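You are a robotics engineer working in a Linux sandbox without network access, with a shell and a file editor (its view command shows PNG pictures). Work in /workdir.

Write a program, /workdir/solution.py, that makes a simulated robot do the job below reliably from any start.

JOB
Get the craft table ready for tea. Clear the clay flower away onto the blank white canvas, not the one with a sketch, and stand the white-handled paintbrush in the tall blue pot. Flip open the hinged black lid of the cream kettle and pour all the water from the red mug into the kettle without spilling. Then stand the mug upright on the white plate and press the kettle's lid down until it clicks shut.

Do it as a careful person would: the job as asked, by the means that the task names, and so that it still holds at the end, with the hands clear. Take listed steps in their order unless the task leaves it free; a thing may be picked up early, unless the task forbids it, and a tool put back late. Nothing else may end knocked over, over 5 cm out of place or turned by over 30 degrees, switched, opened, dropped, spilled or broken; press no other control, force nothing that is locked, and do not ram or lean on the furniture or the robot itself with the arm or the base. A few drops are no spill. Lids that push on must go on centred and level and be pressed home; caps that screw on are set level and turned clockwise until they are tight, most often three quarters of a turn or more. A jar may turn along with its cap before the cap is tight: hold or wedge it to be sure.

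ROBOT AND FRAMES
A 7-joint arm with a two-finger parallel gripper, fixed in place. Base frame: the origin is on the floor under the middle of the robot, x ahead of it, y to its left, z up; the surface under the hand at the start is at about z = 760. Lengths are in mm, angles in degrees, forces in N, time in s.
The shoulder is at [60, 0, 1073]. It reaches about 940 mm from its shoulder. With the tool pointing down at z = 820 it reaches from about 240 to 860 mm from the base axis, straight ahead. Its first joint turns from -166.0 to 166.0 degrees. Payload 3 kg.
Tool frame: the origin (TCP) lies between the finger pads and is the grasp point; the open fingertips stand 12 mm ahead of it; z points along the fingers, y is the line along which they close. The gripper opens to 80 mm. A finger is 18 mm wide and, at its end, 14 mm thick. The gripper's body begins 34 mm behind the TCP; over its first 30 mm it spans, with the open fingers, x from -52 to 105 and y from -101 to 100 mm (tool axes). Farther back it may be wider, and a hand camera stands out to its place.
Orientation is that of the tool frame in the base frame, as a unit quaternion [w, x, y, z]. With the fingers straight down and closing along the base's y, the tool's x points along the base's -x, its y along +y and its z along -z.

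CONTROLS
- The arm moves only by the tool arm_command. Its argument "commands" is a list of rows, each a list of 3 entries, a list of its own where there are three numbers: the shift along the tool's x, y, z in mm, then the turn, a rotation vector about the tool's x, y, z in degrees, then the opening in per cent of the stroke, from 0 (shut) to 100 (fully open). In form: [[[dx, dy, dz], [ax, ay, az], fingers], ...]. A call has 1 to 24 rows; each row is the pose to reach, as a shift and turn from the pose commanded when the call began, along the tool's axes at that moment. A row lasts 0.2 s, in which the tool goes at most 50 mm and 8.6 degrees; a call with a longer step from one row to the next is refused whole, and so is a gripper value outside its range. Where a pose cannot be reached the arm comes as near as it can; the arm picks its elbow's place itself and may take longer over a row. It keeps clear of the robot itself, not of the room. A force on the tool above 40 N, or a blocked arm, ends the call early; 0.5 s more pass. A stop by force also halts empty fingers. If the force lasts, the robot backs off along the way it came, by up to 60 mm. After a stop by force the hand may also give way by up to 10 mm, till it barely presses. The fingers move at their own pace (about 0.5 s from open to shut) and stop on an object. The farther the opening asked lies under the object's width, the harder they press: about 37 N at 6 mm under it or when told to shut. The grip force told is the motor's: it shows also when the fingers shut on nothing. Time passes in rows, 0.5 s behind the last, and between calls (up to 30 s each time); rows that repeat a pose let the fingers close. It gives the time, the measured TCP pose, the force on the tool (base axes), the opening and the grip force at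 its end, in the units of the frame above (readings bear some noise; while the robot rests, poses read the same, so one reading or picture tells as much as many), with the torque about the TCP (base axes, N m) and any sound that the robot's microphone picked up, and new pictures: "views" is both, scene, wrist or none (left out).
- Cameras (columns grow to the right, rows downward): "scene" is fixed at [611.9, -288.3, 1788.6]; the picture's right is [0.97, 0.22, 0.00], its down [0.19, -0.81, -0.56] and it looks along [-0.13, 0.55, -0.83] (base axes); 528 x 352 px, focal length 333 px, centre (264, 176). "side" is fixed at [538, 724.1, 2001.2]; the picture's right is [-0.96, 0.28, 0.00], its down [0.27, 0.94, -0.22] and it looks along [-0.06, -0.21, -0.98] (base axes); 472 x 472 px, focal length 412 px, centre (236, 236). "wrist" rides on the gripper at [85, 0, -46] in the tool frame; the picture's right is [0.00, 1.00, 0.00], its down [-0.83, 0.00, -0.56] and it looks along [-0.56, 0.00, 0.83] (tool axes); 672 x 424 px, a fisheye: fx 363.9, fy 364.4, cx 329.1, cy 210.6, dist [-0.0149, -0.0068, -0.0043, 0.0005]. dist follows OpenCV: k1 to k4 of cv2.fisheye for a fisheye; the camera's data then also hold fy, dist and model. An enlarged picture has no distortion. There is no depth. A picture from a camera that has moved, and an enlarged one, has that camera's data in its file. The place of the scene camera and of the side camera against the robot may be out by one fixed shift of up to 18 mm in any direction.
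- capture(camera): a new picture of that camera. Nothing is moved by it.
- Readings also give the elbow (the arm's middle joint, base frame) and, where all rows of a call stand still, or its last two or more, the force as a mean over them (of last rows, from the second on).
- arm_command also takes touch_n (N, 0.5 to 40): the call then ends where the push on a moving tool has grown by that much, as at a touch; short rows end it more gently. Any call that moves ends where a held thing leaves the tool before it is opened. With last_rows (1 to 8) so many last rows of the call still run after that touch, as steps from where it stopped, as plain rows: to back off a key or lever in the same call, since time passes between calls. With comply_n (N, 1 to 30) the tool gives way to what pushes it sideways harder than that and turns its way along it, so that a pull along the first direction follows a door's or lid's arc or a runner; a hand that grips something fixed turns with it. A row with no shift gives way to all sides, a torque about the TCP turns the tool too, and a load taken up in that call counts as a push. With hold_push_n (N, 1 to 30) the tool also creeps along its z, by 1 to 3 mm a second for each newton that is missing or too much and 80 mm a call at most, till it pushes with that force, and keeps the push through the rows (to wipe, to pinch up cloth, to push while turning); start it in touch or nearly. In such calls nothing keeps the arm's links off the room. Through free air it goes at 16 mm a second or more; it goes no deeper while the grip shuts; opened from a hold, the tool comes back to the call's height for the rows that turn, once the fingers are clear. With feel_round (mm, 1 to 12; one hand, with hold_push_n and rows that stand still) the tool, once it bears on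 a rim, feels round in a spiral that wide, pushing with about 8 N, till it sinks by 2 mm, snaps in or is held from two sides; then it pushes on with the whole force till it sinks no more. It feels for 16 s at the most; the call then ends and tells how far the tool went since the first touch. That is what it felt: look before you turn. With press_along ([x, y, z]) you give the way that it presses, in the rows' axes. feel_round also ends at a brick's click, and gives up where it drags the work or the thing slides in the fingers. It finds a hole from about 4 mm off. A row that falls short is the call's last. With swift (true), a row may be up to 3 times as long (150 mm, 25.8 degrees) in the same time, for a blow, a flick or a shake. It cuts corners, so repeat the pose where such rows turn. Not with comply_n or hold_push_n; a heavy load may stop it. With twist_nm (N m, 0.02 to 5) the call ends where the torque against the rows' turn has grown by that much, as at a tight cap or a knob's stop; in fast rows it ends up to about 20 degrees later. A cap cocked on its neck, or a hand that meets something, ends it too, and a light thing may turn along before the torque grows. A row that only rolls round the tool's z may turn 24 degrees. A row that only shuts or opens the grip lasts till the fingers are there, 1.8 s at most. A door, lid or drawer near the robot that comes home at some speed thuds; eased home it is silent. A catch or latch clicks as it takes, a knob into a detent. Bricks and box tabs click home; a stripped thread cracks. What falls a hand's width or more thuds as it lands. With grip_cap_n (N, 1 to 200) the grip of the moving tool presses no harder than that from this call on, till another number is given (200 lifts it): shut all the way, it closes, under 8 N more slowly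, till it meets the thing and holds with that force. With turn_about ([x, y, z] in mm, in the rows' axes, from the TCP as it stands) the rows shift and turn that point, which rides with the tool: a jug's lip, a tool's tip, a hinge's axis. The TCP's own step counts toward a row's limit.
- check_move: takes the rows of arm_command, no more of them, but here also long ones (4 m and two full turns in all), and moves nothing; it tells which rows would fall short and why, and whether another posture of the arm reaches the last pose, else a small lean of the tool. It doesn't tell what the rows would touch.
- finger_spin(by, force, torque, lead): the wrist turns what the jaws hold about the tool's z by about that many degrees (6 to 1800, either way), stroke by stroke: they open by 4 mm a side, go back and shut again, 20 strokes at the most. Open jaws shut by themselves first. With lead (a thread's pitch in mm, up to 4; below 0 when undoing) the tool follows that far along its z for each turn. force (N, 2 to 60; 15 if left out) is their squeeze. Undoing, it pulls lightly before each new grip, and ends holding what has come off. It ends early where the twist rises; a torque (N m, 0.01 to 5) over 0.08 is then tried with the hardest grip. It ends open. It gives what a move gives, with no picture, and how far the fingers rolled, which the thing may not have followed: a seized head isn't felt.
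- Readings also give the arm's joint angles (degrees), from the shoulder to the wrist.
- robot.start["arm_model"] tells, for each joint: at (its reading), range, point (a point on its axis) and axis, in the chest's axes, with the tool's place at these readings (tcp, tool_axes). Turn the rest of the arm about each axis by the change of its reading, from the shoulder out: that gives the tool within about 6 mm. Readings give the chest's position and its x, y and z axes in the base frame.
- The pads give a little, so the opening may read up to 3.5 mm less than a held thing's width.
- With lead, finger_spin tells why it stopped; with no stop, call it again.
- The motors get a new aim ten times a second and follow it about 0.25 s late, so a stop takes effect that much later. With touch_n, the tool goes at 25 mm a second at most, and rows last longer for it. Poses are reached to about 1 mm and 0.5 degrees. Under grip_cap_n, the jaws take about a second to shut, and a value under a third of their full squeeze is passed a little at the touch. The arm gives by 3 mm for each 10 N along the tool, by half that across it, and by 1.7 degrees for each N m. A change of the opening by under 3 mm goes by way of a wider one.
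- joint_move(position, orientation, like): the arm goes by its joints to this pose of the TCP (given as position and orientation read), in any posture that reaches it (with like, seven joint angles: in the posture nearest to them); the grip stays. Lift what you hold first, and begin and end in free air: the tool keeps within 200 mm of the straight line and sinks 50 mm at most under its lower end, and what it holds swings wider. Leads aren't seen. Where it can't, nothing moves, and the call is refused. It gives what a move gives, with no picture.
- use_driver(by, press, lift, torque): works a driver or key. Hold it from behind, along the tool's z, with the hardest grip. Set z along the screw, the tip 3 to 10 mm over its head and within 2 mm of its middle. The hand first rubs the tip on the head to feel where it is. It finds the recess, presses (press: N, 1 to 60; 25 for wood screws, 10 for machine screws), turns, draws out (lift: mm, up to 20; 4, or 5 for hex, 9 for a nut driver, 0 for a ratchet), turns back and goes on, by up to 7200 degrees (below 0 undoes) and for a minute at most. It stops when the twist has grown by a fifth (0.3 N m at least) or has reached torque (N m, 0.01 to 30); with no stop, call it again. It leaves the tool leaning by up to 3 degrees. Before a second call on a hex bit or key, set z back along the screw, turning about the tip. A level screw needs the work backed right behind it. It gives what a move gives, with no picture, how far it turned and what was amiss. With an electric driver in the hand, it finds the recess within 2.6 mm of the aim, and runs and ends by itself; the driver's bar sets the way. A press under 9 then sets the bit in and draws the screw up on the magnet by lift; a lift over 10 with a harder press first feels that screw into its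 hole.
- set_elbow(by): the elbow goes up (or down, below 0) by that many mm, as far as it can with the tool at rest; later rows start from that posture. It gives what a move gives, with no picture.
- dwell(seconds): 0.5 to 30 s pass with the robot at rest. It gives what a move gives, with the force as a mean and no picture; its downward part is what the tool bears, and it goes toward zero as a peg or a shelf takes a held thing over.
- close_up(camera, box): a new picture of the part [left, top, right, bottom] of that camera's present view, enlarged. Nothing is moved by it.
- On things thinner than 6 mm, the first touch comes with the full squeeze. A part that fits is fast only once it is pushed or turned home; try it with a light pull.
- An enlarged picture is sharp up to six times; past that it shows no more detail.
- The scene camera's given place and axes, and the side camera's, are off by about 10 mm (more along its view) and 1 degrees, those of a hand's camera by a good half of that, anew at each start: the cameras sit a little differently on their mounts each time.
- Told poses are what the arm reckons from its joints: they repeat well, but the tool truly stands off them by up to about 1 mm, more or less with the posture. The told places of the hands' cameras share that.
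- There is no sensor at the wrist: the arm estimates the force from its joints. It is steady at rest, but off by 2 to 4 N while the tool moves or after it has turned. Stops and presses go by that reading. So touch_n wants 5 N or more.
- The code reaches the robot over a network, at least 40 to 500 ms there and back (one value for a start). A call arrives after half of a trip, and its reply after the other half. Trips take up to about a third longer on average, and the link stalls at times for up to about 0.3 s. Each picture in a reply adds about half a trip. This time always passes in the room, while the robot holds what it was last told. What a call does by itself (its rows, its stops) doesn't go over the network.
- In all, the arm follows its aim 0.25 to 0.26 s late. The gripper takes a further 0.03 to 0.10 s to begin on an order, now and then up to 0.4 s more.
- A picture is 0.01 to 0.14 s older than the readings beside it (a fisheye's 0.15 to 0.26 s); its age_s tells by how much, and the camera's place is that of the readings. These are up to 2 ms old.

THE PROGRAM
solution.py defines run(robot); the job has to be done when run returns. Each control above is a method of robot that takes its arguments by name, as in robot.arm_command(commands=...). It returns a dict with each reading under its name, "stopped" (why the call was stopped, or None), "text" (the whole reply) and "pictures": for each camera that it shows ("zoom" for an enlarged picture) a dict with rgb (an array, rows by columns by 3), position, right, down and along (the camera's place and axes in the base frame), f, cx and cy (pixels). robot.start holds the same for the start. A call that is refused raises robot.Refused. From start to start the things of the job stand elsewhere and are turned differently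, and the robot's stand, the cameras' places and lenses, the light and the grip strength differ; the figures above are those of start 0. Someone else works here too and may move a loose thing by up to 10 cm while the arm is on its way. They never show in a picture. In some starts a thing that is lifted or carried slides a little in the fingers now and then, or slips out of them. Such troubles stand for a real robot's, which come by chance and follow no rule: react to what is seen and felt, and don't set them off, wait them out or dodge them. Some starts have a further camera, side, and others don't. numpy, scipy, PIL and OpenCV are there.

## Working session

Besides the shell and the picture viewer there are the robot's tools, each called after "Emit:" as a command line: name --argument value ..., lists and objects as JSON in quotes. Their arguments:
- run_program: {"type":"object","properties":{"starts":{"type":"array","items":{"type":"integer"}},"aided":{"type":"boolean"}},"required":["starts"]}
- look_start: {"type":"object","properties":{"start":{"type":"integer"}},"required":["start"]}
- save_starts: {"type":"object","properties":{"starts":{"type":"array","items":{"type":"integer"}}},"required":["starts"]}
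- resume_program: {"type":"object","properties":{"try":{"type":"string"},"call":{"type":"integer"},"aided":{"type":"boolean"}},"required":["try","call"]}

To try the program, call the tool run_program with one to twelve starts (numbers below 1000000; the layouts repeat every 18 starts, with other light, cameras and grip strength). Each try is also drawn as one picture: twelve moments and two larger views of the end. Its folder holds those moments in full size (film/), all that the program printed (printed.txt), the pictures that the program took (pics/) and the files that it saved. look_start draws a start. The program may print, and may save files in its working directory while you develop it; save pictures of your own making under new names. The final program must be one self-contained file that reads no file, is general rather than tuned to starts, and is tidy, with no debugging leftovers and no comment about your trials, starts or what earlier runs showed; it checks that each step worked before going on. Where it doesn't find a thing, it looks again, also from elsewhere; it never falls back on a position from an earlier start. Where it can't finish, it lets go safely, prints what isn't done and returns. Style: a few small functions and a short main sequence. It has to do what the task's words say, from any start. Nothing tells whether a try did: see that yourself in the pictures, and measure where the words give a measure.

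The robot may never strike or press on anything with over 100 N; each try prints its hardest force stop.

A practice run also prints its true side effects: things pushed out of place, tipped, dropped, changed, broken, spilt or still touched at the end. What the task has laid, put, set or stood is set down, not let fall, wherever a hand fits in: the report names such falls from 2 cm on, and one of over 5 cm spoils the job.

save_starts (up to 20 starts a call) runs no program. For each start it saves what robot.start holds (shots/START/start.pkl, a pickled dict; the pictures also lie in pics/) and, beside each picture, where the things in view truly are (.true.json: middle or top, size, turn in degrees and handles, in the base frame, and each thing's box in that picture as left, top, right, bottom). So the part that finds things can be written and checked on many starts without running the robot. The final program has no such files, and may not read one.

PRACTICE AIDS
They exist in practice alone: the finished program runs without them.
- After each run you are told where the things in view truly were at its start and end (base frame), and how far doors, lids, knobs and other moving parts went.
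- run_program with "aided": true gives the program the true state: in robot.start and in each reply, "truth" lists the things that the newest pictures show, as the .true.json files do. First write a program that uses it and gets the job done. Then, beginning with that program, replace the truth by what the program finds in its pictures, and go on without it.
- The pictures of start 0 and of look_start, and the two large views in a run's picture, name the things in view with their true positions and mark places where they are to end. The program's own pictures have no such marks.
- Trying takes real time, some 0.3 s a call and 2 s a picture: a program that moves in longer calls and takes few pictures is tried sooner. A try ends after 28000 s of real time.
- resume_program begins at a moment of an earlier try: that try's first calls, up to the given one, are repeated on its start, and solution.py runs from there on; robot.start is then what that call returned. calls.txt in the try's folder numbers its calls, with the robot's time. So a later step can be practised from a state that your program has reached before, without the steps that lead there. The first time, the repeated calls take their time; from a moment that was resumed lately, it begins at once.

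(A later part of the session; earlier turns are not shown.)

View /workdir/v/wrist0.png

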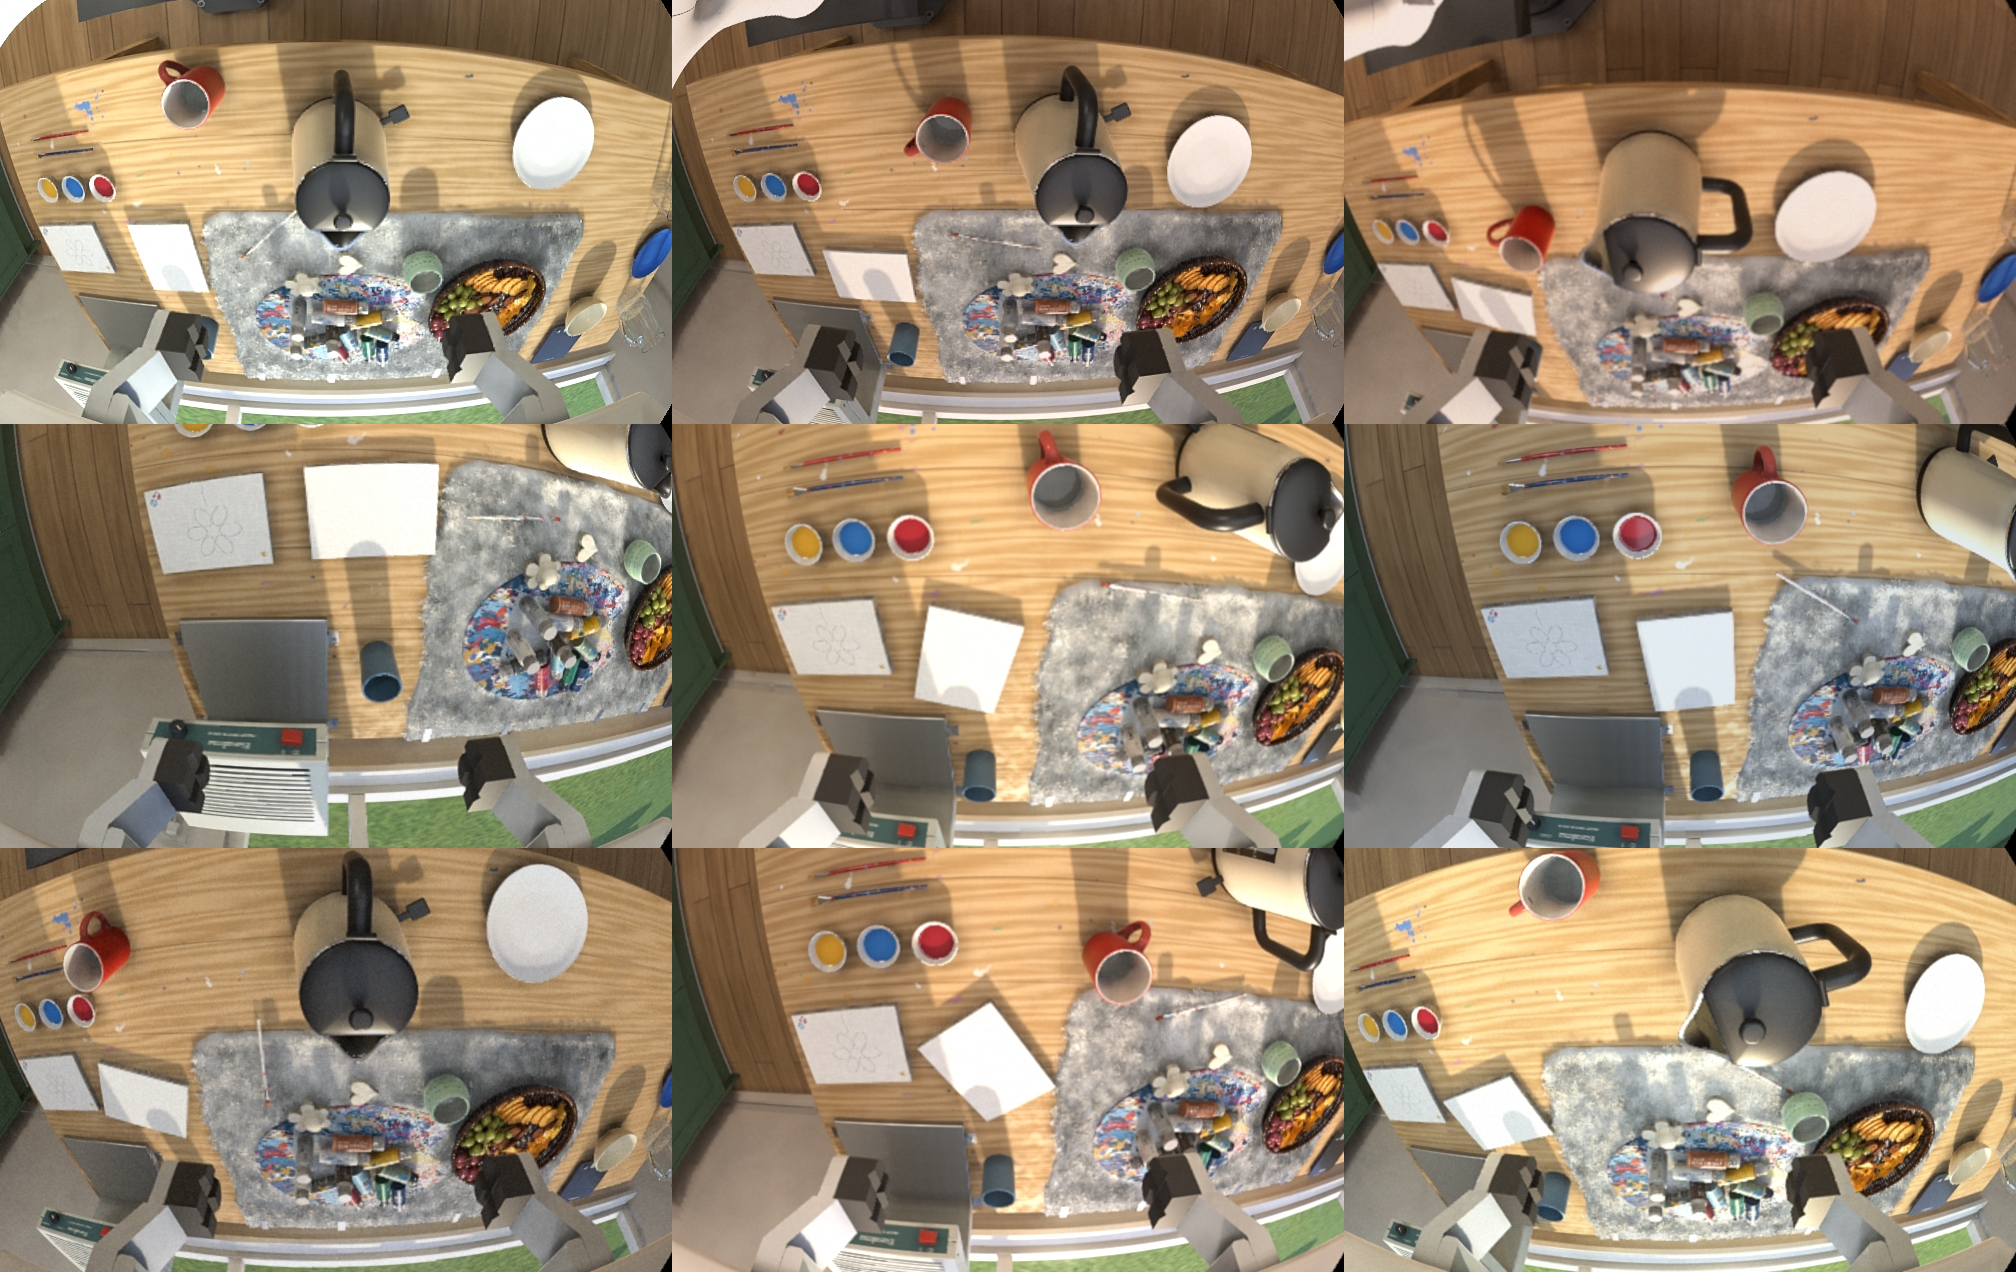

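View /workdir/v/wrist1.png

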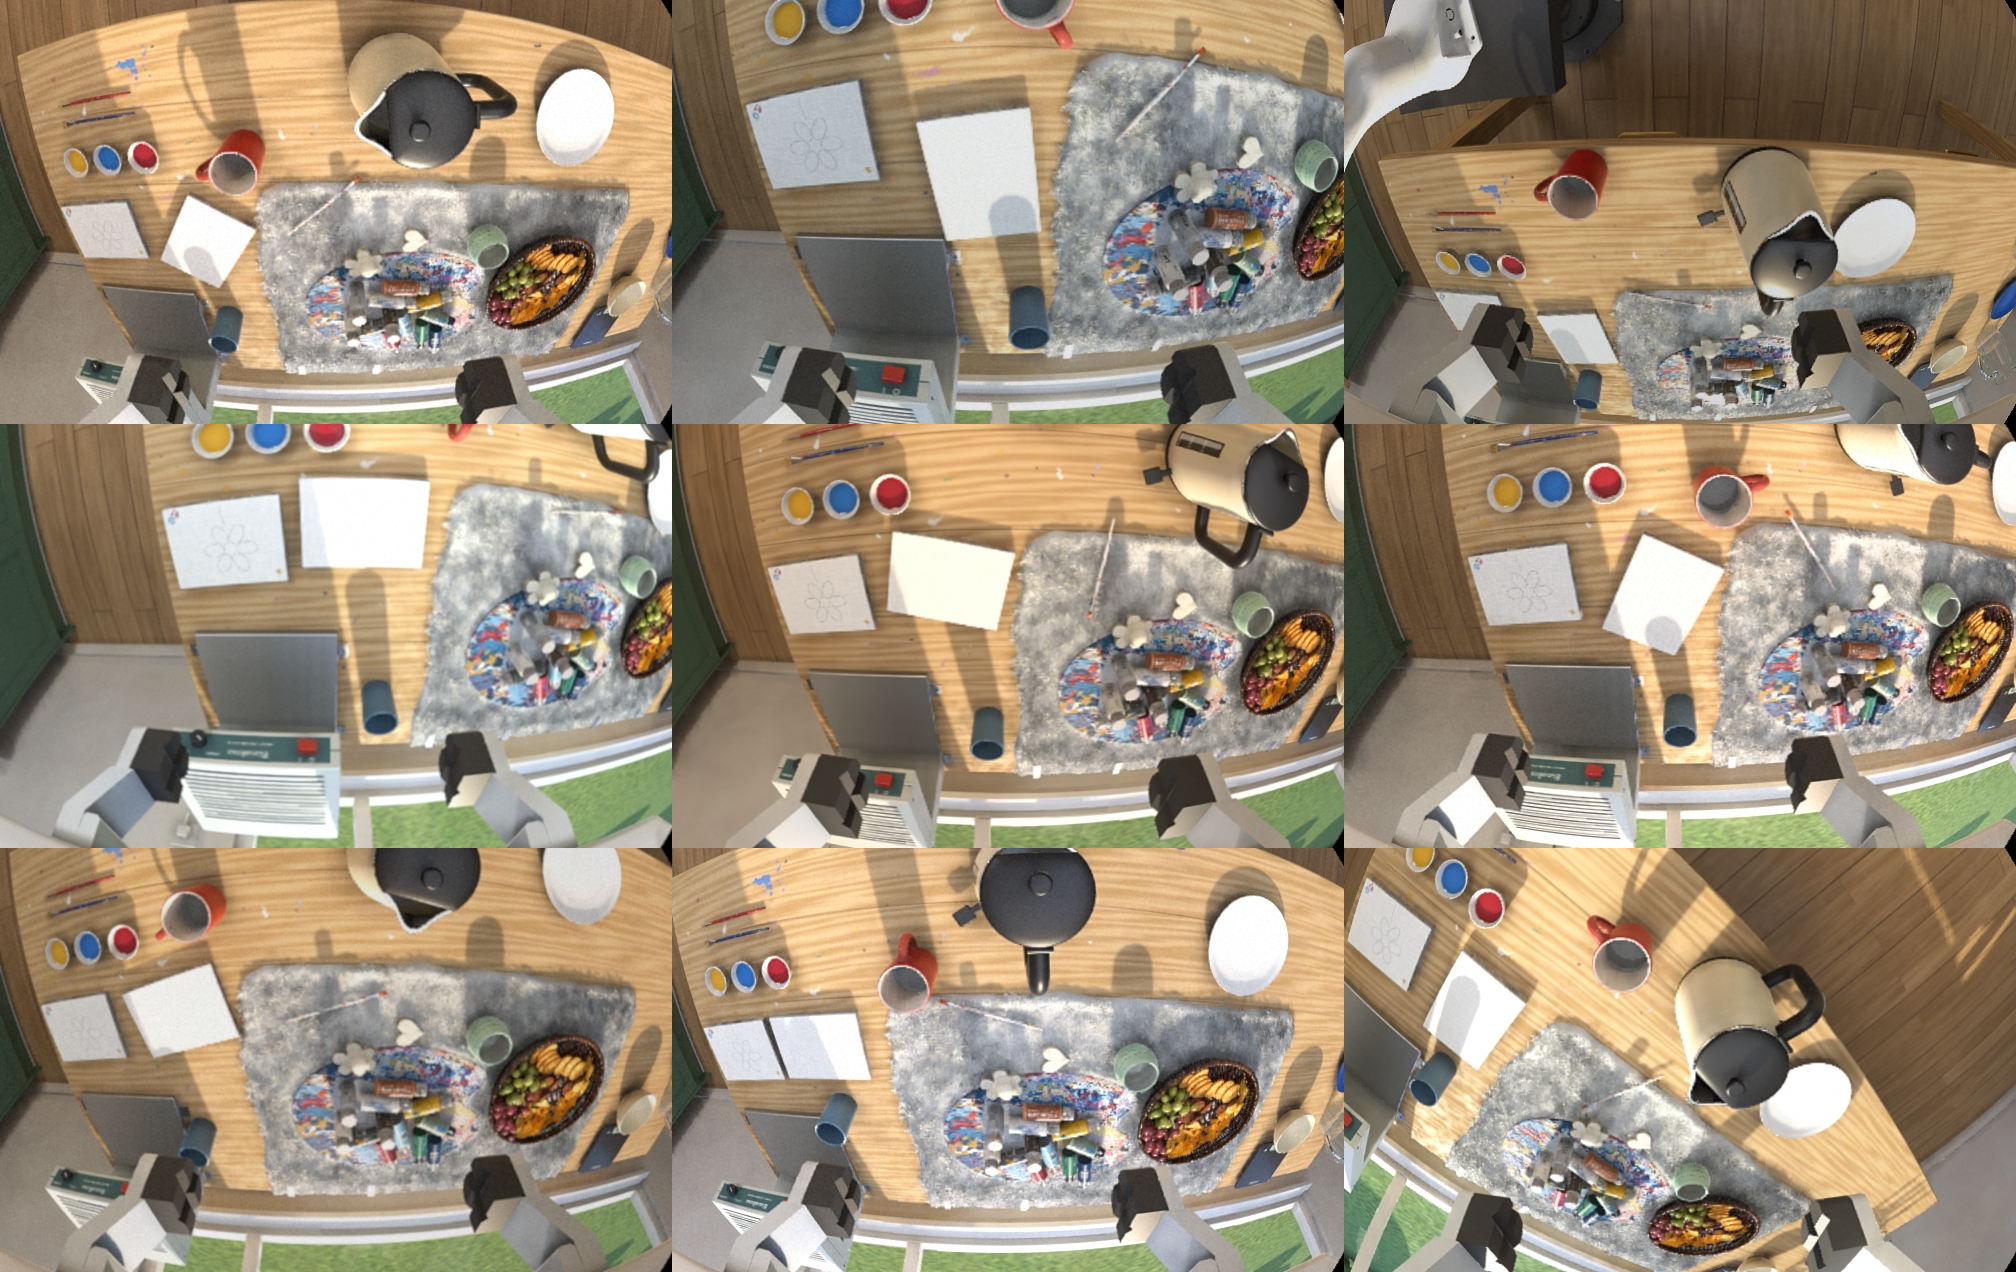

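View /workdir/v/scene1.png

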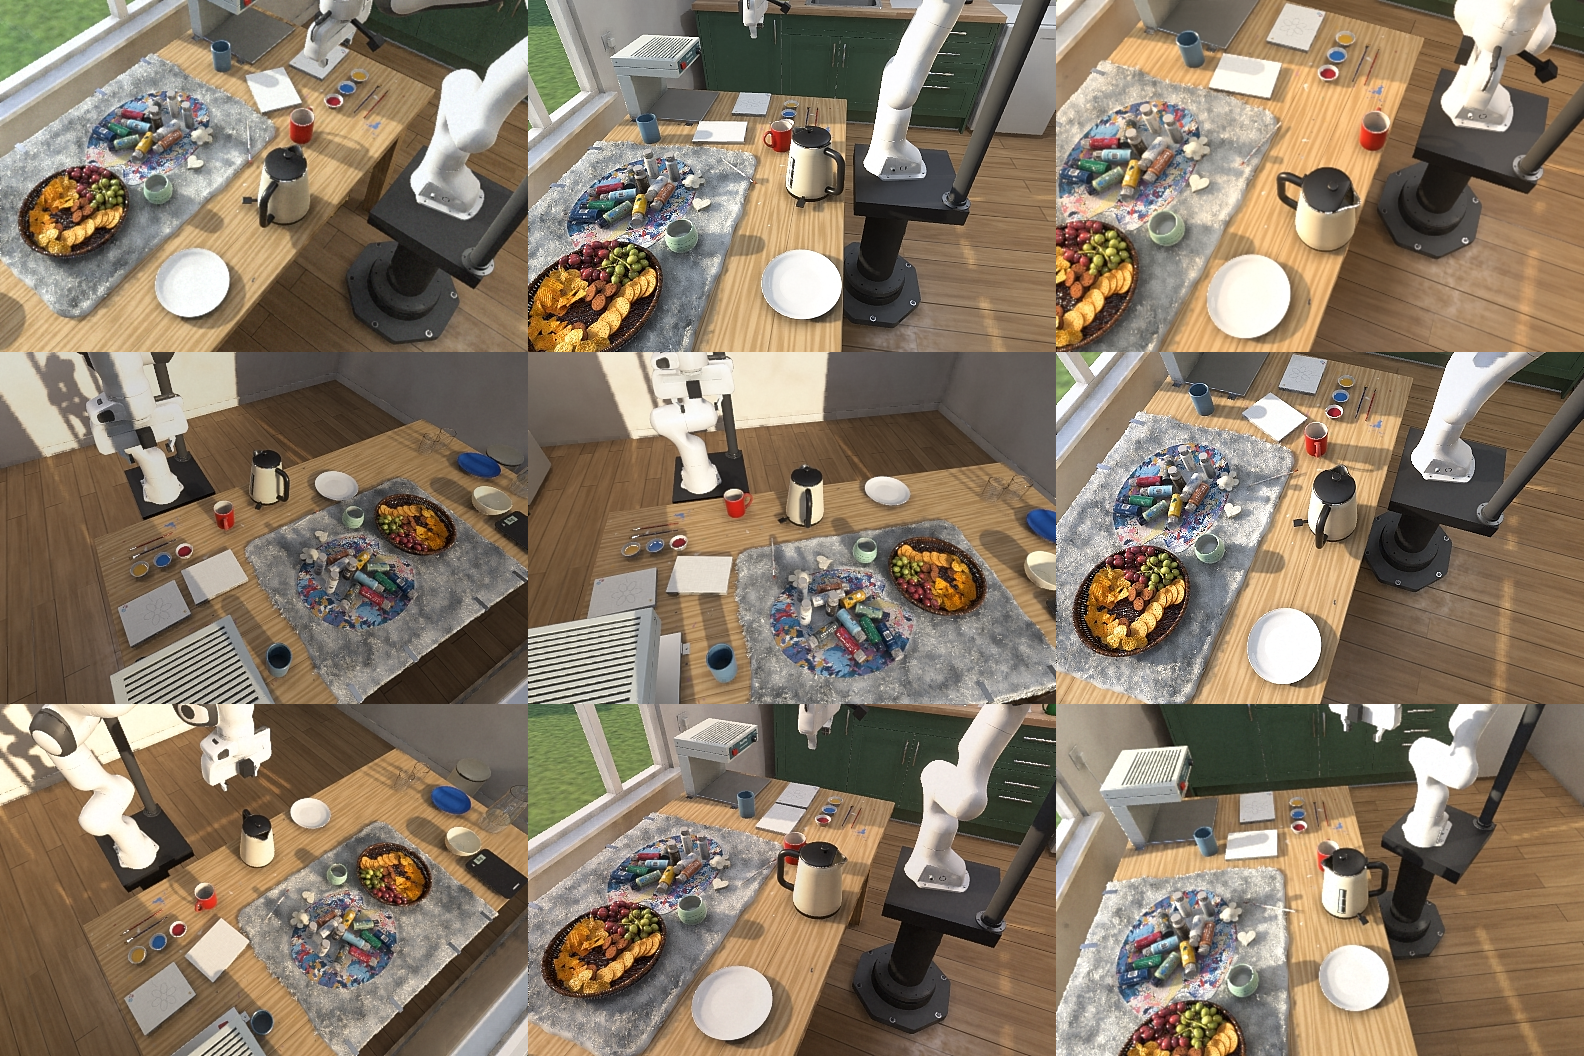

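```bash
cd /workdir; python3 -c "
import pickle,numpy as np
from scipy.spatial.transform import Rotation as R
np.set_printoptions(precision=3,suppress=True,linewidth=200)
for s in range(18):
    st=pickle.load(open(f'shots/{s}/start.pkl','rb'))
    Rt=R.from_quat(st['orientation'],scalar_first=True).as_matrix()
    w=st['pictures']['wrist']
    sd=st['pictures']['side']
    print(s,(Rt.T@(w['position']-st['position'])).round(1),Rt.T@w['along'],Rt.T@w['right'],w['cx'],w['cy'],st['joint angles'],sd['position'],sd['f'],sd['rgb'].shape)
"
```

```text
0 [ 85.2  -0.7 -46.6] [-0.563  0.     0.827] [0.001 1.    0.   ] 329.1 210.6 [52.6, -29.4, 3.9, 117.3, 2.0, 92.0, 56.2] [ 538.   724.1 2001.2] 412.0 (472, 472, 3)
1 [ 86.   -0.7 -47.8] [-0.56  -0.001  0.828] [0.001 1.    0.002] 329.1 210.6 [57.0, -29.8, 5.2, 116.1, 2.6, 93.5, 61.7] [ 597.7  474.  2010.7] 466.0 (472, 472, 3)
2 [ 85.8   0.4 -47.4] [-0.564 -0.002  0.826] [-0.     1.     0.002] 329.1 210.6 [70.2, -16.8, 2.0, 113.8, 0.6, 83.1, 71.9] [ 667.8  427.2 1973.8] 496.3 (472, 472, 3)
3 [ 86.    0.5 -47.8] [-0.562  0.001  0.827] [ 0.001  1.    -0.001] 329.1 210.6 [0.1, -11.6, -0.6, 103.5, -0.1, 88.1, -0.5] [ 656.8  284.5 1979.9] 450.6 (472, 472, 3)
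4 [ 85.8  -0.4 -47.5] [-0.562  0.001  0.827] [0.002 1.    0.   ] 329.1 210.6 [5.9, -43.9, 1.6, 138.5, 1.1, 85.4, 7.0] [ 840.6  433.3 1988.3] 474.2 (472, 472, 3)
5 [ 85.7  -0.6 -47.6] [-0.563  0.     0.827] [-0.001  1.    -0.   ] 329.1 210.6 [-0.7, -43.5, -3.6, 136.8, -2.5, 86.7, -3.2] [ 625.7  331.8 2073.4] 401.7 (472, 472, 3)
6 [ 85.1   0.6 -47.8] [-0.562 -0.002  0.827] [-0.001  1.     0.002] 329.1 210.6 [58.8, -12.8, 1.3, 109.4, 0.3, 83.5, 60.0] [ 756.5  576.9 1968.5] 439.2 (472, 472, 3)
7 [ 85.5  -0.5 -47.6] [-0.561 -0.     0.828] [-0.001  1.    -0.   ] 329.1 210.6 [-5.1, -39.0, -5.9, 132.3, -3.7, 86.6, -9.6] [ 801.3  383.6 2017. ] 457.6 (472, 472, 3)
8 [ 85.4   0.5 -47.8] [-0.563  0.001  0.827] [ 0.     1.    -0.001] 329.1 210.6 [43.5, -25.9, 2.3, 127.5, 1.0, 78.3, 45.5] [ 643.2  678.7 1985.2] 435.8 (472, 472, 3)
9 [ 86.   -0.2 -47.8] [-0.562  0.     0.827] [-0.  1. -0.] 329.1 210.6 [35.7, -30.6, 5.1, 115.9, 2.6, 94.6, 40.4] [ 375.1  391.2 2020.8] 485.1 (472, 472, 3)
10 [ 86.    0.3 -47.8] [-0.563  0.     0.826] [0. 1. 0.] 329.1 210.6 [-5.8, -16.5, -1.9, 119.0, -0.6, 77.5, -7.6] [ 639.8  467.4 2010.8] 408.8 (472, 472, 3)
11 [ 85.6  -0.2 -47.6] [-0.563  0.001  0.827] [-0.001  1.    -0.002] 329.1 210.6 [73.3, -26.8, 7.6, 120.7, 3.4, 86.0, 79.9] [ 412.5  411.5 2024.3] 437.5 (472, 472, 3)
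12 [ 85.4   0.  -47.9] [-0.562  0.002  0.827] [ 0.002  1.    -0.002] 329.1 210.6 [-0.7, -17.6, -2.7, 107.4, -0.8, 90.2, -3.3] [ 368.   379.6 2021.7] 461.5 (472, 472, 3)
13 [ 85.9  -0.4 -47.7] [-0.561  0.001  0.828] [ 0.002  1.    -0.   ] 329.1 210.6 [8.0, -30.4, 4.8, 117.6, 2.4, 92.6, 12.2] [ 820.9  667.7 1962.1] 401.4 (472, 472, 3)
14 [ 85.8  -0.4 -47.9] [-0.562  0.002  0.827] [-0.     1.    -0.002] 329.1 210.6 [0.2, -29.7, 1.9, 116.2, 0.9, 93.5, 1.8] [ 830.   451.2 2000.7] 452.9 (472, 472, 3)
15 [ 86.1  -0.4 -47.7] [-0.562  0.002  0.827] [-0.     1.    -0.003] 329.1 210.6 [38.0, -7.0, 2.5, 93.5, 0.3, 93.5, 40.4] [ 861.2  702.6 1996.8] 430.8 (472, 472, 3)
16 [ 86.2  -0.6 -47.5] [-0.563  0.001  0.826] [-0.     1.    -0.001] 329.1 210.6 [34.1, -20.7, 3.7, 110.1, 1.3, 90.5, 37.6] [ 695.2  233.7 2019.9] 444.1 (472, 472, 3)
17 [ 86.   -0.3 -47.6] [-0.562  0.001  0.827] [ 0.001  1.    -0.001] 329.1 210.6 [-13.8, -37.4, -5.1, 124.4, -3.1, 92.9, -18.1] [ 636.6   53.  1995.4] 444.2 (472, 472, 3)
```

```bash
cd /workdir; mkdir -p dev; cat > dev/base0.py <<'E'
import numpy as np, cv2, pickle, time
from scipy.spatial.transform import Rotation as Rot
np.set_printoptions(precision=1, suppress=True, linewidth=200)
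def unit(v):
    v=np.asarray(v,float); return v/np.linalg.norm(v)
def frame(z,x):
    z=unit(z); x=unit(np.asarray(x,float)-z*np.dot(x,z)); return np.column_stack([x,np.cross(z,x),z])
def down(yaw=0,pitch=0):
    return Rot.from_euler('ZY',[yaw,-pitch],degrees=True).as_matrix()@np.diag([-1.,1,-1])
class Arm:
    def __init__(s,robot):
        s.r=robot; s.take(robot.start); s.g=100; s.log=[]
    def take(s,o):
        s.o=o; s.p=np.array(o['position'],float); s.R=Rot.from_quat(o['orientation'],scalar_first=True).as_matrix(); return o
    def go(s,p=None,R=None,g=None,step=45,turn=8,hold=0,**kw):
        p=s.p if p is None else np.asarray(p,float); R=s.R if R is None else R
        if g is not None: s.g=g
        while True:
            d=s.R.T@(p-s.p); w=Rot.from_matrix(s.R.T@R).as_rotvec(degrees=True)
            n=int(max(1,np.ceil(max(np.linalg.norm(d)/step,np.linalg.norm(w)/turn))))
            rows=[[list(d*min(i,n)/n),list(w*min(i,n)/n),s.g] for i in range(1,min(n+hold,24)+1)]
            o=s.take(s.r.arm_command(commands=rows,**kw))
            if n<=24 or o['stopped']: break
        print('go',p,'->',s.p,'q',o['joint angles'],'F',o['contact_force'],'w',o['gripper_width'],o['stopped'])
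        return o
    def shot(s,name,cam='wrist',box=None):
        o=s.r.capture(camera=cam) if box is None else s.r.close_up(camera=cam,box=box)
        s.log.append((name,o,s.p,s.R)); pickle.dump(s.log,open('log.pkl','wb')); return o
CAMP=np.array([85.7,0,-47.6]); CAMA=np.array([-.562,0,.827])
def lookpose(target,dist,yaw,pitch):
    R=down(yaw,pitch); return np.asarray(target,float)-R@(CAMA*dist)-R@CAMP,R
E
cat > dev/e1.py <<'E'
def run(robot):
    a=Arm(robot)
    T={t['name']:t for t in robot.start['truth']}
    print(robot.start['truth'])
    for name,c,d,yaw,pitch in [('kettle',[416,350,950],220,0,-34),('kettle2',[416,350,930],300,80,15),('mug',[319,125,830],220,0,-34),('mug2',[319,125,810],260,-50,0),('brush',[615,217,772],200,0,-34),('flower',[749,281,789],200,0,-20),('flower2',[749,281,789],220,60,15),('pot',[941,11,830],260,0,15)]:
        p,R=lookpose(c,d,yaw,pitch)
        a.go([a.p[0],a.p[1],max(a.p[2],1120)])
        a.go([p[0],p[1],max(p[2],1120)],R)
        o=a.go(p,R)
        o=a.shot(name)
        if name=='kettle': print(o['text'],o.keys())
        o=a.shot(name+'z',box=[170,50,490,370])
        if name=='kettle': print(o['text'],{k:(v if k!='rgb' else v.shape) for k,v in o['pictures']['zoom'].items()})
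    o=robot.check_move(commands=[[[0,0,300],[0,0,0],100]]); print(o)
    o=a.go(g=0,hold=3); print(o['text']); a.shot('shut')
    a.shot('hand','scene',[200,150,480,352])
    a.shot('hand2','side',[0,0,250,250])
E
cat dev/base0.py dev/e1.py > solution.py
```

```text
(no output)
```

Emit:
run_program --starts '[0]' --aided true

```text
start 0: the program ran to its end; ended at 45 s after 45 calls; force stops 0; side effects: none; picture: runs/002_start0/film.png
truly, at the start (base frame, mm): clay flower middle [749.0, 281.0, 789.0], turned -180.0 degrees; blank canvas middle [694.0, -23.0, 768.0], turned 2.0 degrees; flat paintbrush middle [615.0, 217.0, 772.0], turned -45.0 degrees; brush pot top [941.0, 11.0, 764.0], turned 115.0 degrees; kettle lid middle [414.0, 349.0, 959.0], turned to -0.0 degrees (shut 0.0, open 82.0); mug middle [304.0, 114.0, 807.0], turned -143.0 degrees; kettle middle [386.0, 350.0, 858.0], turned -180.0 degrees; side plate middle [398.0, 770.0, 770.0], turned -22.0 degrees
truly, at the end (base frame, mm): clay flower middle [749.0, 281.0, 789.0], turned -180.0 degrees; blank canvas middle [694.0, -23.0, 768.0], turned 2.0 degrees; flat paintbrush middle [615.0, 217.0, 772.0], turned -45.0 degrees; kettle lid middle [414.0, 349.0, 959.0], turned to -0.0 degrees (shut 0.0, open 82.0); mug middle [304.0, 114.0, 807.0], turned -143.0 degrees; kettle middle [386.0, 350.0, 858.0], turned -180.0 degrees; side plate middle [398.0, 770.0, 770.0], turned -22.0 degrees; dryer switch middle [914.0, -159.0, 993.0], turned to -10.0 degrees (shut -10.0, open 10.0); brush pot middle [941.0, 11.0, 808.0], turned 115.0 degrees; ivory bottle flip lid middle [897.0, 262.0, 872.0], turned to -0.0 degrees (shut 0.0, open 150.0); silver bottle flip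 lid middle [821.0, 270.0, 872.0], turned to -0.0 degrees (shut 0.0, open 150.0); paint cap middle [898.0, 262.0, 861.0], turned 180.0 degrees; paint cap middle [821.0, 270.0, 861.0], turned 180.0 degrees; ivory paint bottle middle [898.0, 262.0, 819.0], turned 180.0 degrees; silver paint bottle middle [821.0, 270.0, 819.0], turned 180.0 degrees; slate grey bottle flip lid middle [979.0, 256.0, 789.0], turned to 0.0 degrees (shut 0.0, open 150.0)
truly, parts that move: kettle lid turns from 0 (shut) to 82 (open) degrees: -0 at the start, -0 to -0 on the way, -0 at the end; kettle switch turns from 0 (shut) to 14 (open) degrees: -0 at the start, -0 to -0 on the way, -0 at the end; silver bottle flip lid turns from 0 (shut) to 150 (open) degrees: -0 at the start, -0 to -0 on the way, -0 at the end; ivory bottle flip lid turns from 0 (shut) to 150 (open) degrees: -0 at the start, -0 to -0 on the way, -0 at the end; stone taupe bottle flip lid turns from 0 (shut) to 150 (open) degrees: -0 at the start, -0 to -0 on the way, -0 at the end; dryer switch turns from -10 (shut) to 10 (open) degrees: -10 at the start, -10 to -10 on the way, -10 at the end; slate grey bottle flip lid turns from 0 (shut) to 150 (open) degrees: 0 at the start, 0 to 0 on the way, 0 at the end
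[261.0, 82.0, 815.0]]}, {'name': 'kettle', 'centre': [386.0, 350.0, 858.0], 'size': [219.0, 156.0, 196.0], 'yaw': -180.0, 'tilt': 0, 'foot_top_z': [760.0, 956.0], 'handles': [[292.0, 350.0, 873.0]]}, {'name': 'side plate', 'centre': [398.0, 770.0, 770.0], 'size': [200.0, 197.0, 20.0], 'yaw': -22.0, 'tilt': 0, 'foot_top_z': [760.0, 780.0]}, {'name': 'dryer switch', 'centre': [914.0, -159.0, 993.0], 'moves': 'turns', 'axis': [0.0, 0.0, 1.0], 'pivot': [918.0, -160.0, 993.0], 'now': -10.0, 'shut_open': [-10.0, 10.0]}, {'name': 'brush pot', 'centre': [941.0, 11.0, 808.0], 'size': [72.0, 70.0, 95.0], 'yaw': 115.0, 'tilt': 0, 'foot_top_z': [760.0, 855.0]}, {'name': 'ivory bottle flip lid', 'centre': [897.0, 262.0, 872.0], 'handles': [[883.0, 265.0, 873.0]], 'moves': 'turns', 'axis': [0.19, 0.98, 0.0], 'pivot': [912.0, 259.0, 869.0], 'now': -0.0, 'shut_open': [0.0, 150.0]}, {'name': 'silver bottle flip lid', 'centre': [821.0, 270.0, 872.0], 'handles': [[807.0, 274.0, 873.0]], 'moves': 'turns', 'axis': [0.3, 0.95, 0.0], 'pivot': [835.0, 265.0, 869.0], 'now': -0.0, 'shut_open': [0.0, 150.0]}, {'name': 'paint cap', 'centre': [898.0, 262.0, 861.0], 'size': [28.0, 28.0, 16.0], 'yaw': 180.0, 'tilt': 0, 'foot_top_z': [852.0, 869.0]}, {'name': 'paint cap', 'centre': [821.0, 270.0, 861.0], 'size': [28.0, 28.0, 16.0], 'yaw': 180.0, 'tilt': 0, 'foot_top_z': [852.0, 869.0]}, {'name': 'ivory paint bottle', 'centre': [898.0, 262.0, 819.0], 'size': [34.0, 34.0, 94.0], 'yaw': 180.0, 'tilt': 0, 'foot_top_z': [772.0, 866.0]}, {'name': 'silver paint bottle', 'centre': [821.0, 270.0, 819.0], 'size': [34.0, 34.0, 94.0], 'yaw': 180.0, 'tilt': 0, 'foot_top_z': [772.0, 866.0]}, {'name': 'slate grey bottle flip lid', 'centre': [979.0, 256.0, 789.0], 'handles': [[967.0, 250.0, 796.0]], 'moves': 'turns',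 'axis': [0.42, 0.18, 0.89], 'pivot': [990.0, 264.0, 782.0], 'now': 0.0, 'shut_open': [0.0, 150.0]}], 'pictures': {}}
go [839.2   9.7 976.1] -> [839.2   9.7 976.2] q [12.8, 40.4, -16.0, 79.3, 13.0, 46.8, -5.7] F [1.3, 1.4, -0.6] w 0.0 None
time: 44.3
position: [839.2, 9.7, 976.2]
orientation: [0.132, 0.001, 0.991, -0.003]
contact_force: [1.3, 1.4, -0.6]
mean force: [1.3, 1.55, -0.34]
moment: [-0.28, 0.22, -0.05]
gripper_width: 0.0
finger_force: 29.4
joint angles: [12.8, 40.4, -16.0, 79.3, 13.0, 46.8, -5.7]
elbow: [322.9, 37.0, 1262.2]
joints allow a turn about the tool's z of: [140.0, -220.0]
chest position: [0.0, -0.2, 1073.1]
chest axes: [[1.0, 0.0, 0.0], [0.0, 1.0, 0.0], [0.0, 0.0, 1.0]]
```

```bash
cd /workdir; ls runs/002_start0 runs/002_start0/pics | head -30; cut -c1-420 runs/002_start0/printed.txt | grep -v "^go" | sed -n 2,24p; grep "^go" runs/002_start0/printed.txt | tail -12; cat > mont.py <<'E'
import numpy as np,cv2
def mont(ims,cols,path,size=None,labels=None):
    if size: ims=[cv2.resize(i,size,interpolation=cv2.INTER_AREA) for i in ims]
    ims=[np.dstack([i]*3) if i.ndim==2 else i for i in ims]
    h=max(i.shape[0] for i in ims); w=max(i.shape[1] for i in ims)
    rows=-(-len(ims)//cols); M=np.zeros((rows*h,cols*w,3),np.uint8)
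    for k,i in enumerate(ims):
        y,x=k//cols*h,k%cols*w; M[y:y+i.shape[0],x:x+i.shape[1]]=np.clip(i,0,255)
        if labels: cv2.putText(M,str(labels[k]),(x+3,y+14),0,.45,(255,0,255),1)
    cv2.imwrite(path,M[...,::-1])
E
python3 -c "
import pickle;from mont import *
L=pickle.load(open('runs/002_start0/log.pkl','rb'))
ims=[list(o['pictures'].values())[0]['rgb'] for n,o,p,R in L]
print([(l[0],i.shape) for l,i in zip(L,ims)])
mont(ims[0:17:2],3,'v/a.png')
"
```

```text
runs/002_start0:
calls.txt
film
film.png
log.pkl
pics
printed.txt
solution.py

runs/002_start0/pics:
000_scene.json
000_scene.png
000_side.json
000_side.png
000_wrist.json
000_wrist.png
004_wrist.json
004_wrist.png
005_zoom.json
005_zoom.png
010_wrist.json
010_wrist.png
011_zoom.json
011_zoom.png
016_wrist.json
016_wrist.png
017_zoom.json
017_zoom.png
022_wrist.json
022_wrist.png
taken dict_keys(['stopped', 'text', 'taken', 'truth', 'pictures'])
1.80 times; it has an f, cx and cy of its own {'position': array([ 414.4,  350. , 1169.1]), 'right': array([ 0.,  1., -0.]), 'down': array([ 1., -0.,  0.]), 'along': array([ 0., -0., -1.]), 'f': 656.5, 'cx': 333.7, 'cy': 337.3, 'age_s': 0.194, 'rgb': (672, 672, 3)}
{'stopped': None, 'text': 'would fall short: row 1 (row 1: the arm is stretched; short by 58.0 mm and 0.0 degrees; no clear posture reaches the last pose from here)', 'would fall short': 'row 1 (row 1: the arm is stretched; short by 58.0 mm and 0.0 degrees; no clear posture reaches the last pose from here)', 'truth': [{'name': 'clay flower', 'centre': [749.0, 281.0, 789.0], 'size': [73.0, 82.0, 35.0], 'yaw': -180.0, 
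time: 44.3
position: [839.2, 9.7, 976.2]
orientation: [0.132, 0.001, 0.991, -0.003]
contact_force: [1.3, 1.4, -0.6]
mean force: [1.3, 1.55, -0.34]
moment: [-0.28, 0.22, -0.05]
gripper_width: 0.0
finger_force: 29.4
joint angles: [12.8, 40.4, -16.0, 79.3, 13.0, 46.8, -5.7]
elbow: [322.9, 37.0, 1262.2]
joints allow a turn about the tool's z of: [140.0, -220.0]
chest position: [0.0, -0.2, 1073.1]
chest axes: [[1.0, 0.0, 0.0], [0.0, 1.0, 0.0], [0.0, 0.0, 1.0]]
go [ 658.7  217.  1120. ] -> [ 654.8  215.7 1119.2] q [15.9, 49.3, 0.6, 34.9, 10.8, 127.9, 21.3] F [1.8, 1.8, 0.9] w 80.1 None
go [658.7 217.  884.6] -> [657.9 217.1 884.1] q [16.9, 50.2, 0.0, 68.0, 9.1, 94.9, 15.0] F [0.0, 0.3, 2.1] w 80.1 None
go [ 657.9  217.1 1120. ] -> [ 655.7  215.3 1119.7] q [19.6, 53.9, -12.2, 27.0, 20.4, 132.2, 18.8] F [0.2, 0.6, 1.5] w 80.1 None
go [ 764.2  281.  1120. ] -> [ 655.8  214.4 1118.7] q [19.6, 53.9, -12.3, 27.3, 20.4, 132.2, 18.6] F [-1.2, 1.1, 0.3] w 80.1 None
go [764.2 281.  908.8] -> [ 699.2  242.8 1031.6] q [20.0, 62.7, -9.3, 23.6, 17.2, 120.6, 18.9] F [1.1, 0.9, 1.6] w 80.1 None
go [ 699.2  242.8 1120. ] -> [ 698.3  241.2 1036.1] q [20.0, 61.7, -9.2, 24.8, 17.0, 120.4, 18.8] F [-0.8, -0.1, 1.7] w 80.1 None
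go [ 713.3  219.2 1120. ] -> [ 712.7  219.4 1120.2] q [20.1, 17.3, -4.5, 91.4, 13.1, 60.9, -49.5] F [2.7, -0.9, -0.4] w 80.1 None
go [713.3 219.2 908.9] -> [713.8 219.6 910. ] q [18.0, 30.6, -0.8, 103.2, 18.0, 36.5, -56.2] F [2.5, 1.0, 1.6] w 80.1 None
go [ 713.8  219.6 1120. ] -> [ 714.1  219.4 1119. ] q [17.7, 17.7, -1.8, 91.0, 12.5, 61.2, -48.9] F [1.5, 0.8, -0.6] w 80.1 None
go [ 839.3   11.  1120. ] -> [ 839.4   11.8 1120. ] q [12.5, 35.9, -17.9, 65.4, 12.0, 65.2, -4.4] F [0.4, 1.2, -0.1] w 80.1 None
go [839.3  11.  976.1] -> [839.2   9.7 976.1] q [12.8, 40.4, -16.0, 79.3, 13.0, 46.8, -5.7] F [0.6, 1.8, -0.4] w 80.1 None
go [839.2   9.7 976.1] -> [839.2   9.7 976.2] q [12.8, 40.4, -16.0, 79.3, 13.0, 46.8, -5.7] F [1.3, 1.4, -0.6] w 0.0 None
[('kettle', (424, 672, 3)), ('kettlez', (672, 672, 3)), ('kettle2', (424, 672, 3)), ('kettle2z', (672, 672, 3)), ('mug', (424, 672, 3)), ('mugz', (672, 672, 3)), ('mug2', (424, 672, 3)), ('mug2z', (672, 672, 3)), ('brush', (424, 672, 3)), ('brushz', (672, 672, 3)), ('flower', (424, 672, 3)), ('flowerz', (672, 672, 3)), ('flower2', (424, 672, 3)), ('flower2z', (672, 672, 3)), ('pot', (424, 672, 3)), ('potz', (672, 672, 3)), ('shut', (424, 672, 3)), ('hand', (352, 528, 3)), ('hand2', (472, 472, 3))]
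```

View /workdir/v/a.png

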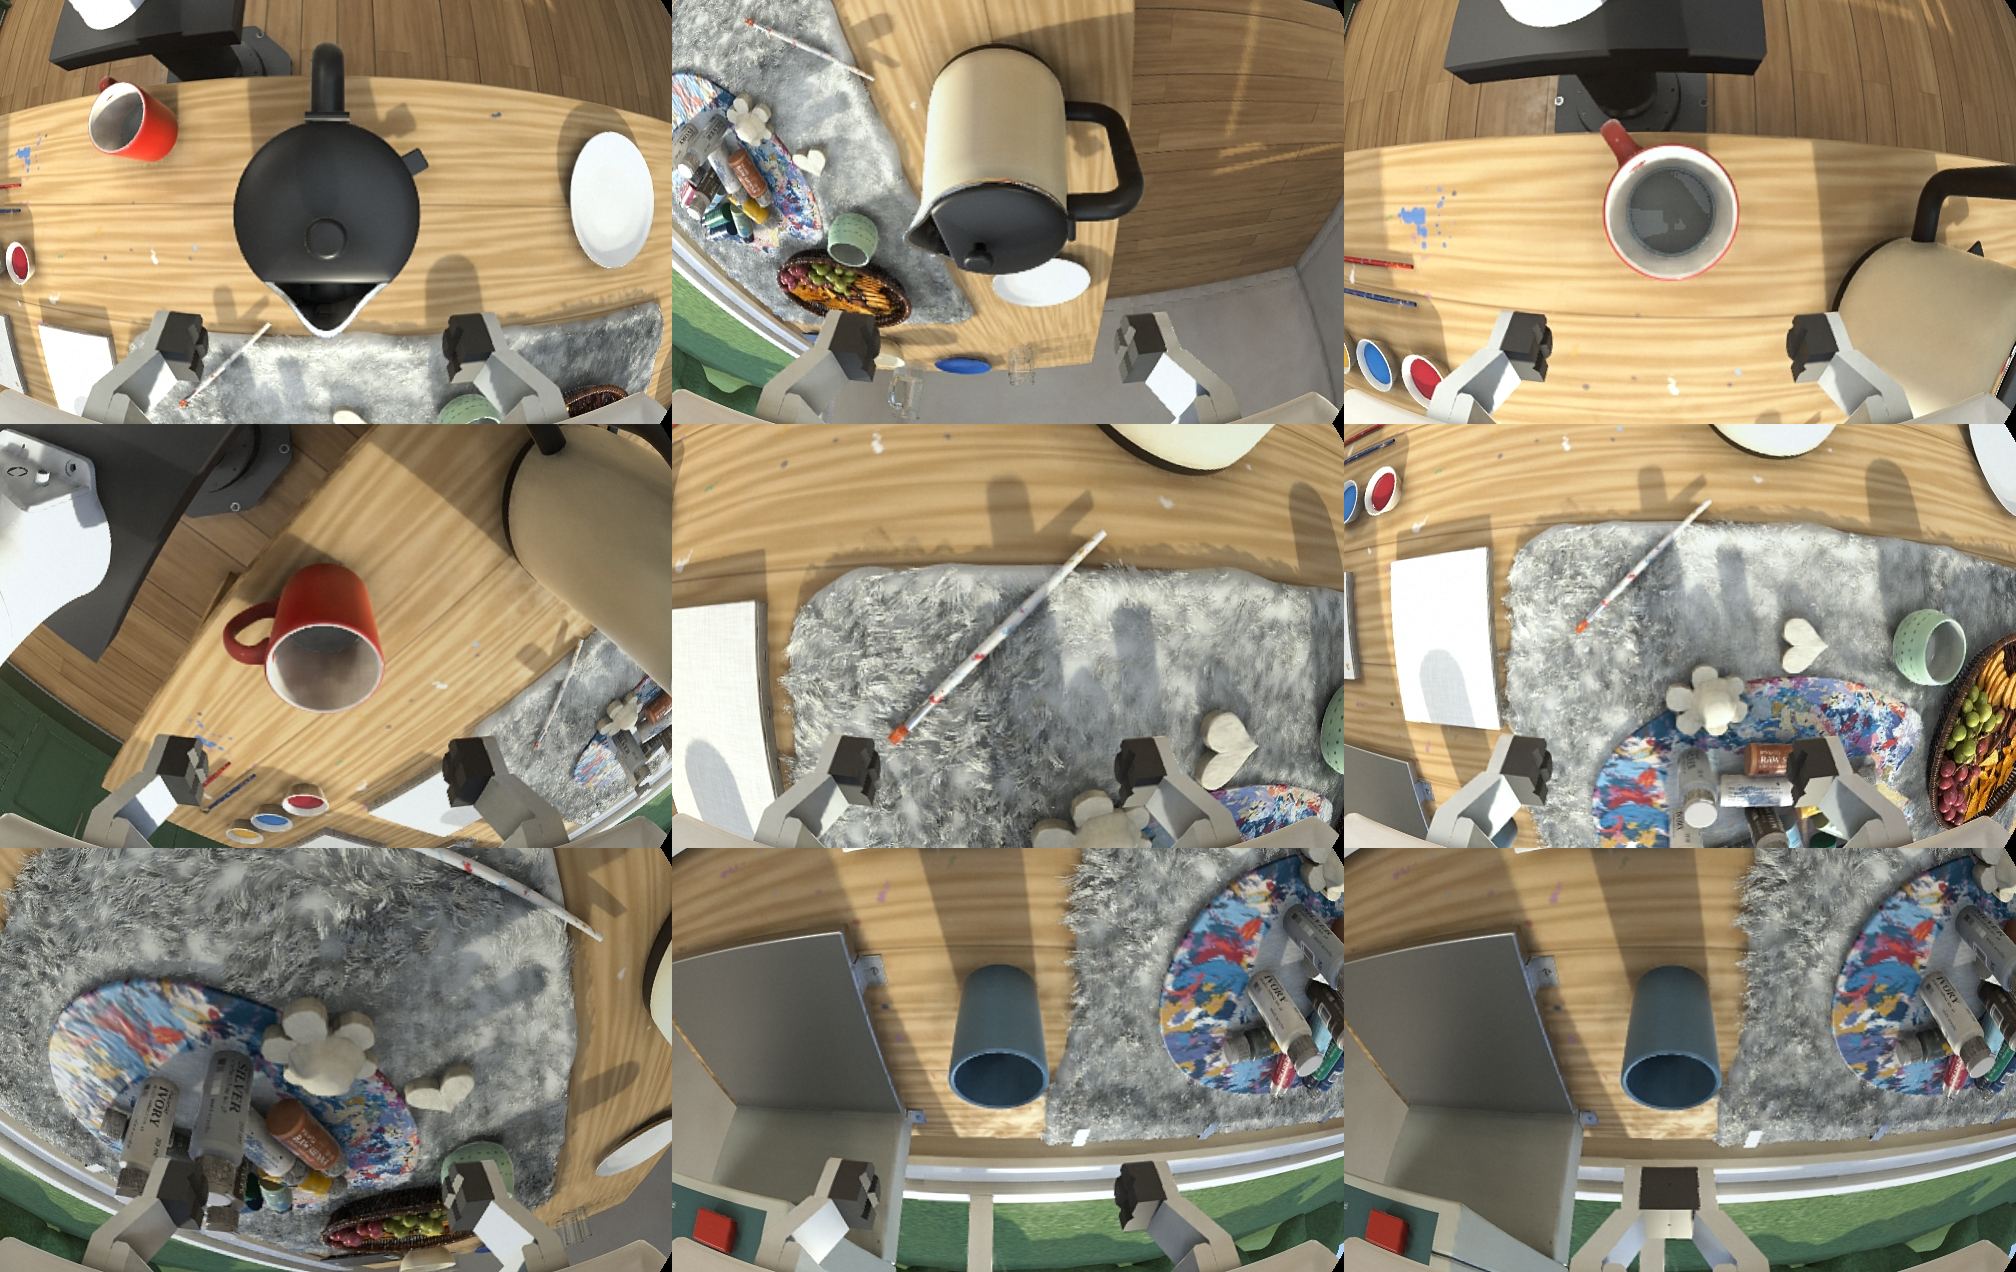

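```bash
cd /workdir; python3 -c "
import pickle;from mont import *
L=pickle.load(open('runs/002_start0/log.pkl','rb'))
D={n:list(o['pictures'].values())[0]['rgb'] for n,o,p,R in L}
mont([D[k] for k in ['kettle2z','mug2z','brushz','flower2z','hand','hand2']],3,'v/a.png')
"; cat runs/002_start0/calls.txt | cut -c1-150 | head -8
```

```text
1 0.8 s arm_command
2 2.7 s arm_command
3 3.4 s arm_command
4 3.5 s capture
5 3.6 s close_up
6 4.3 s arm_command
7 7.3 s arm_command
8 8.1 s arm_command
```

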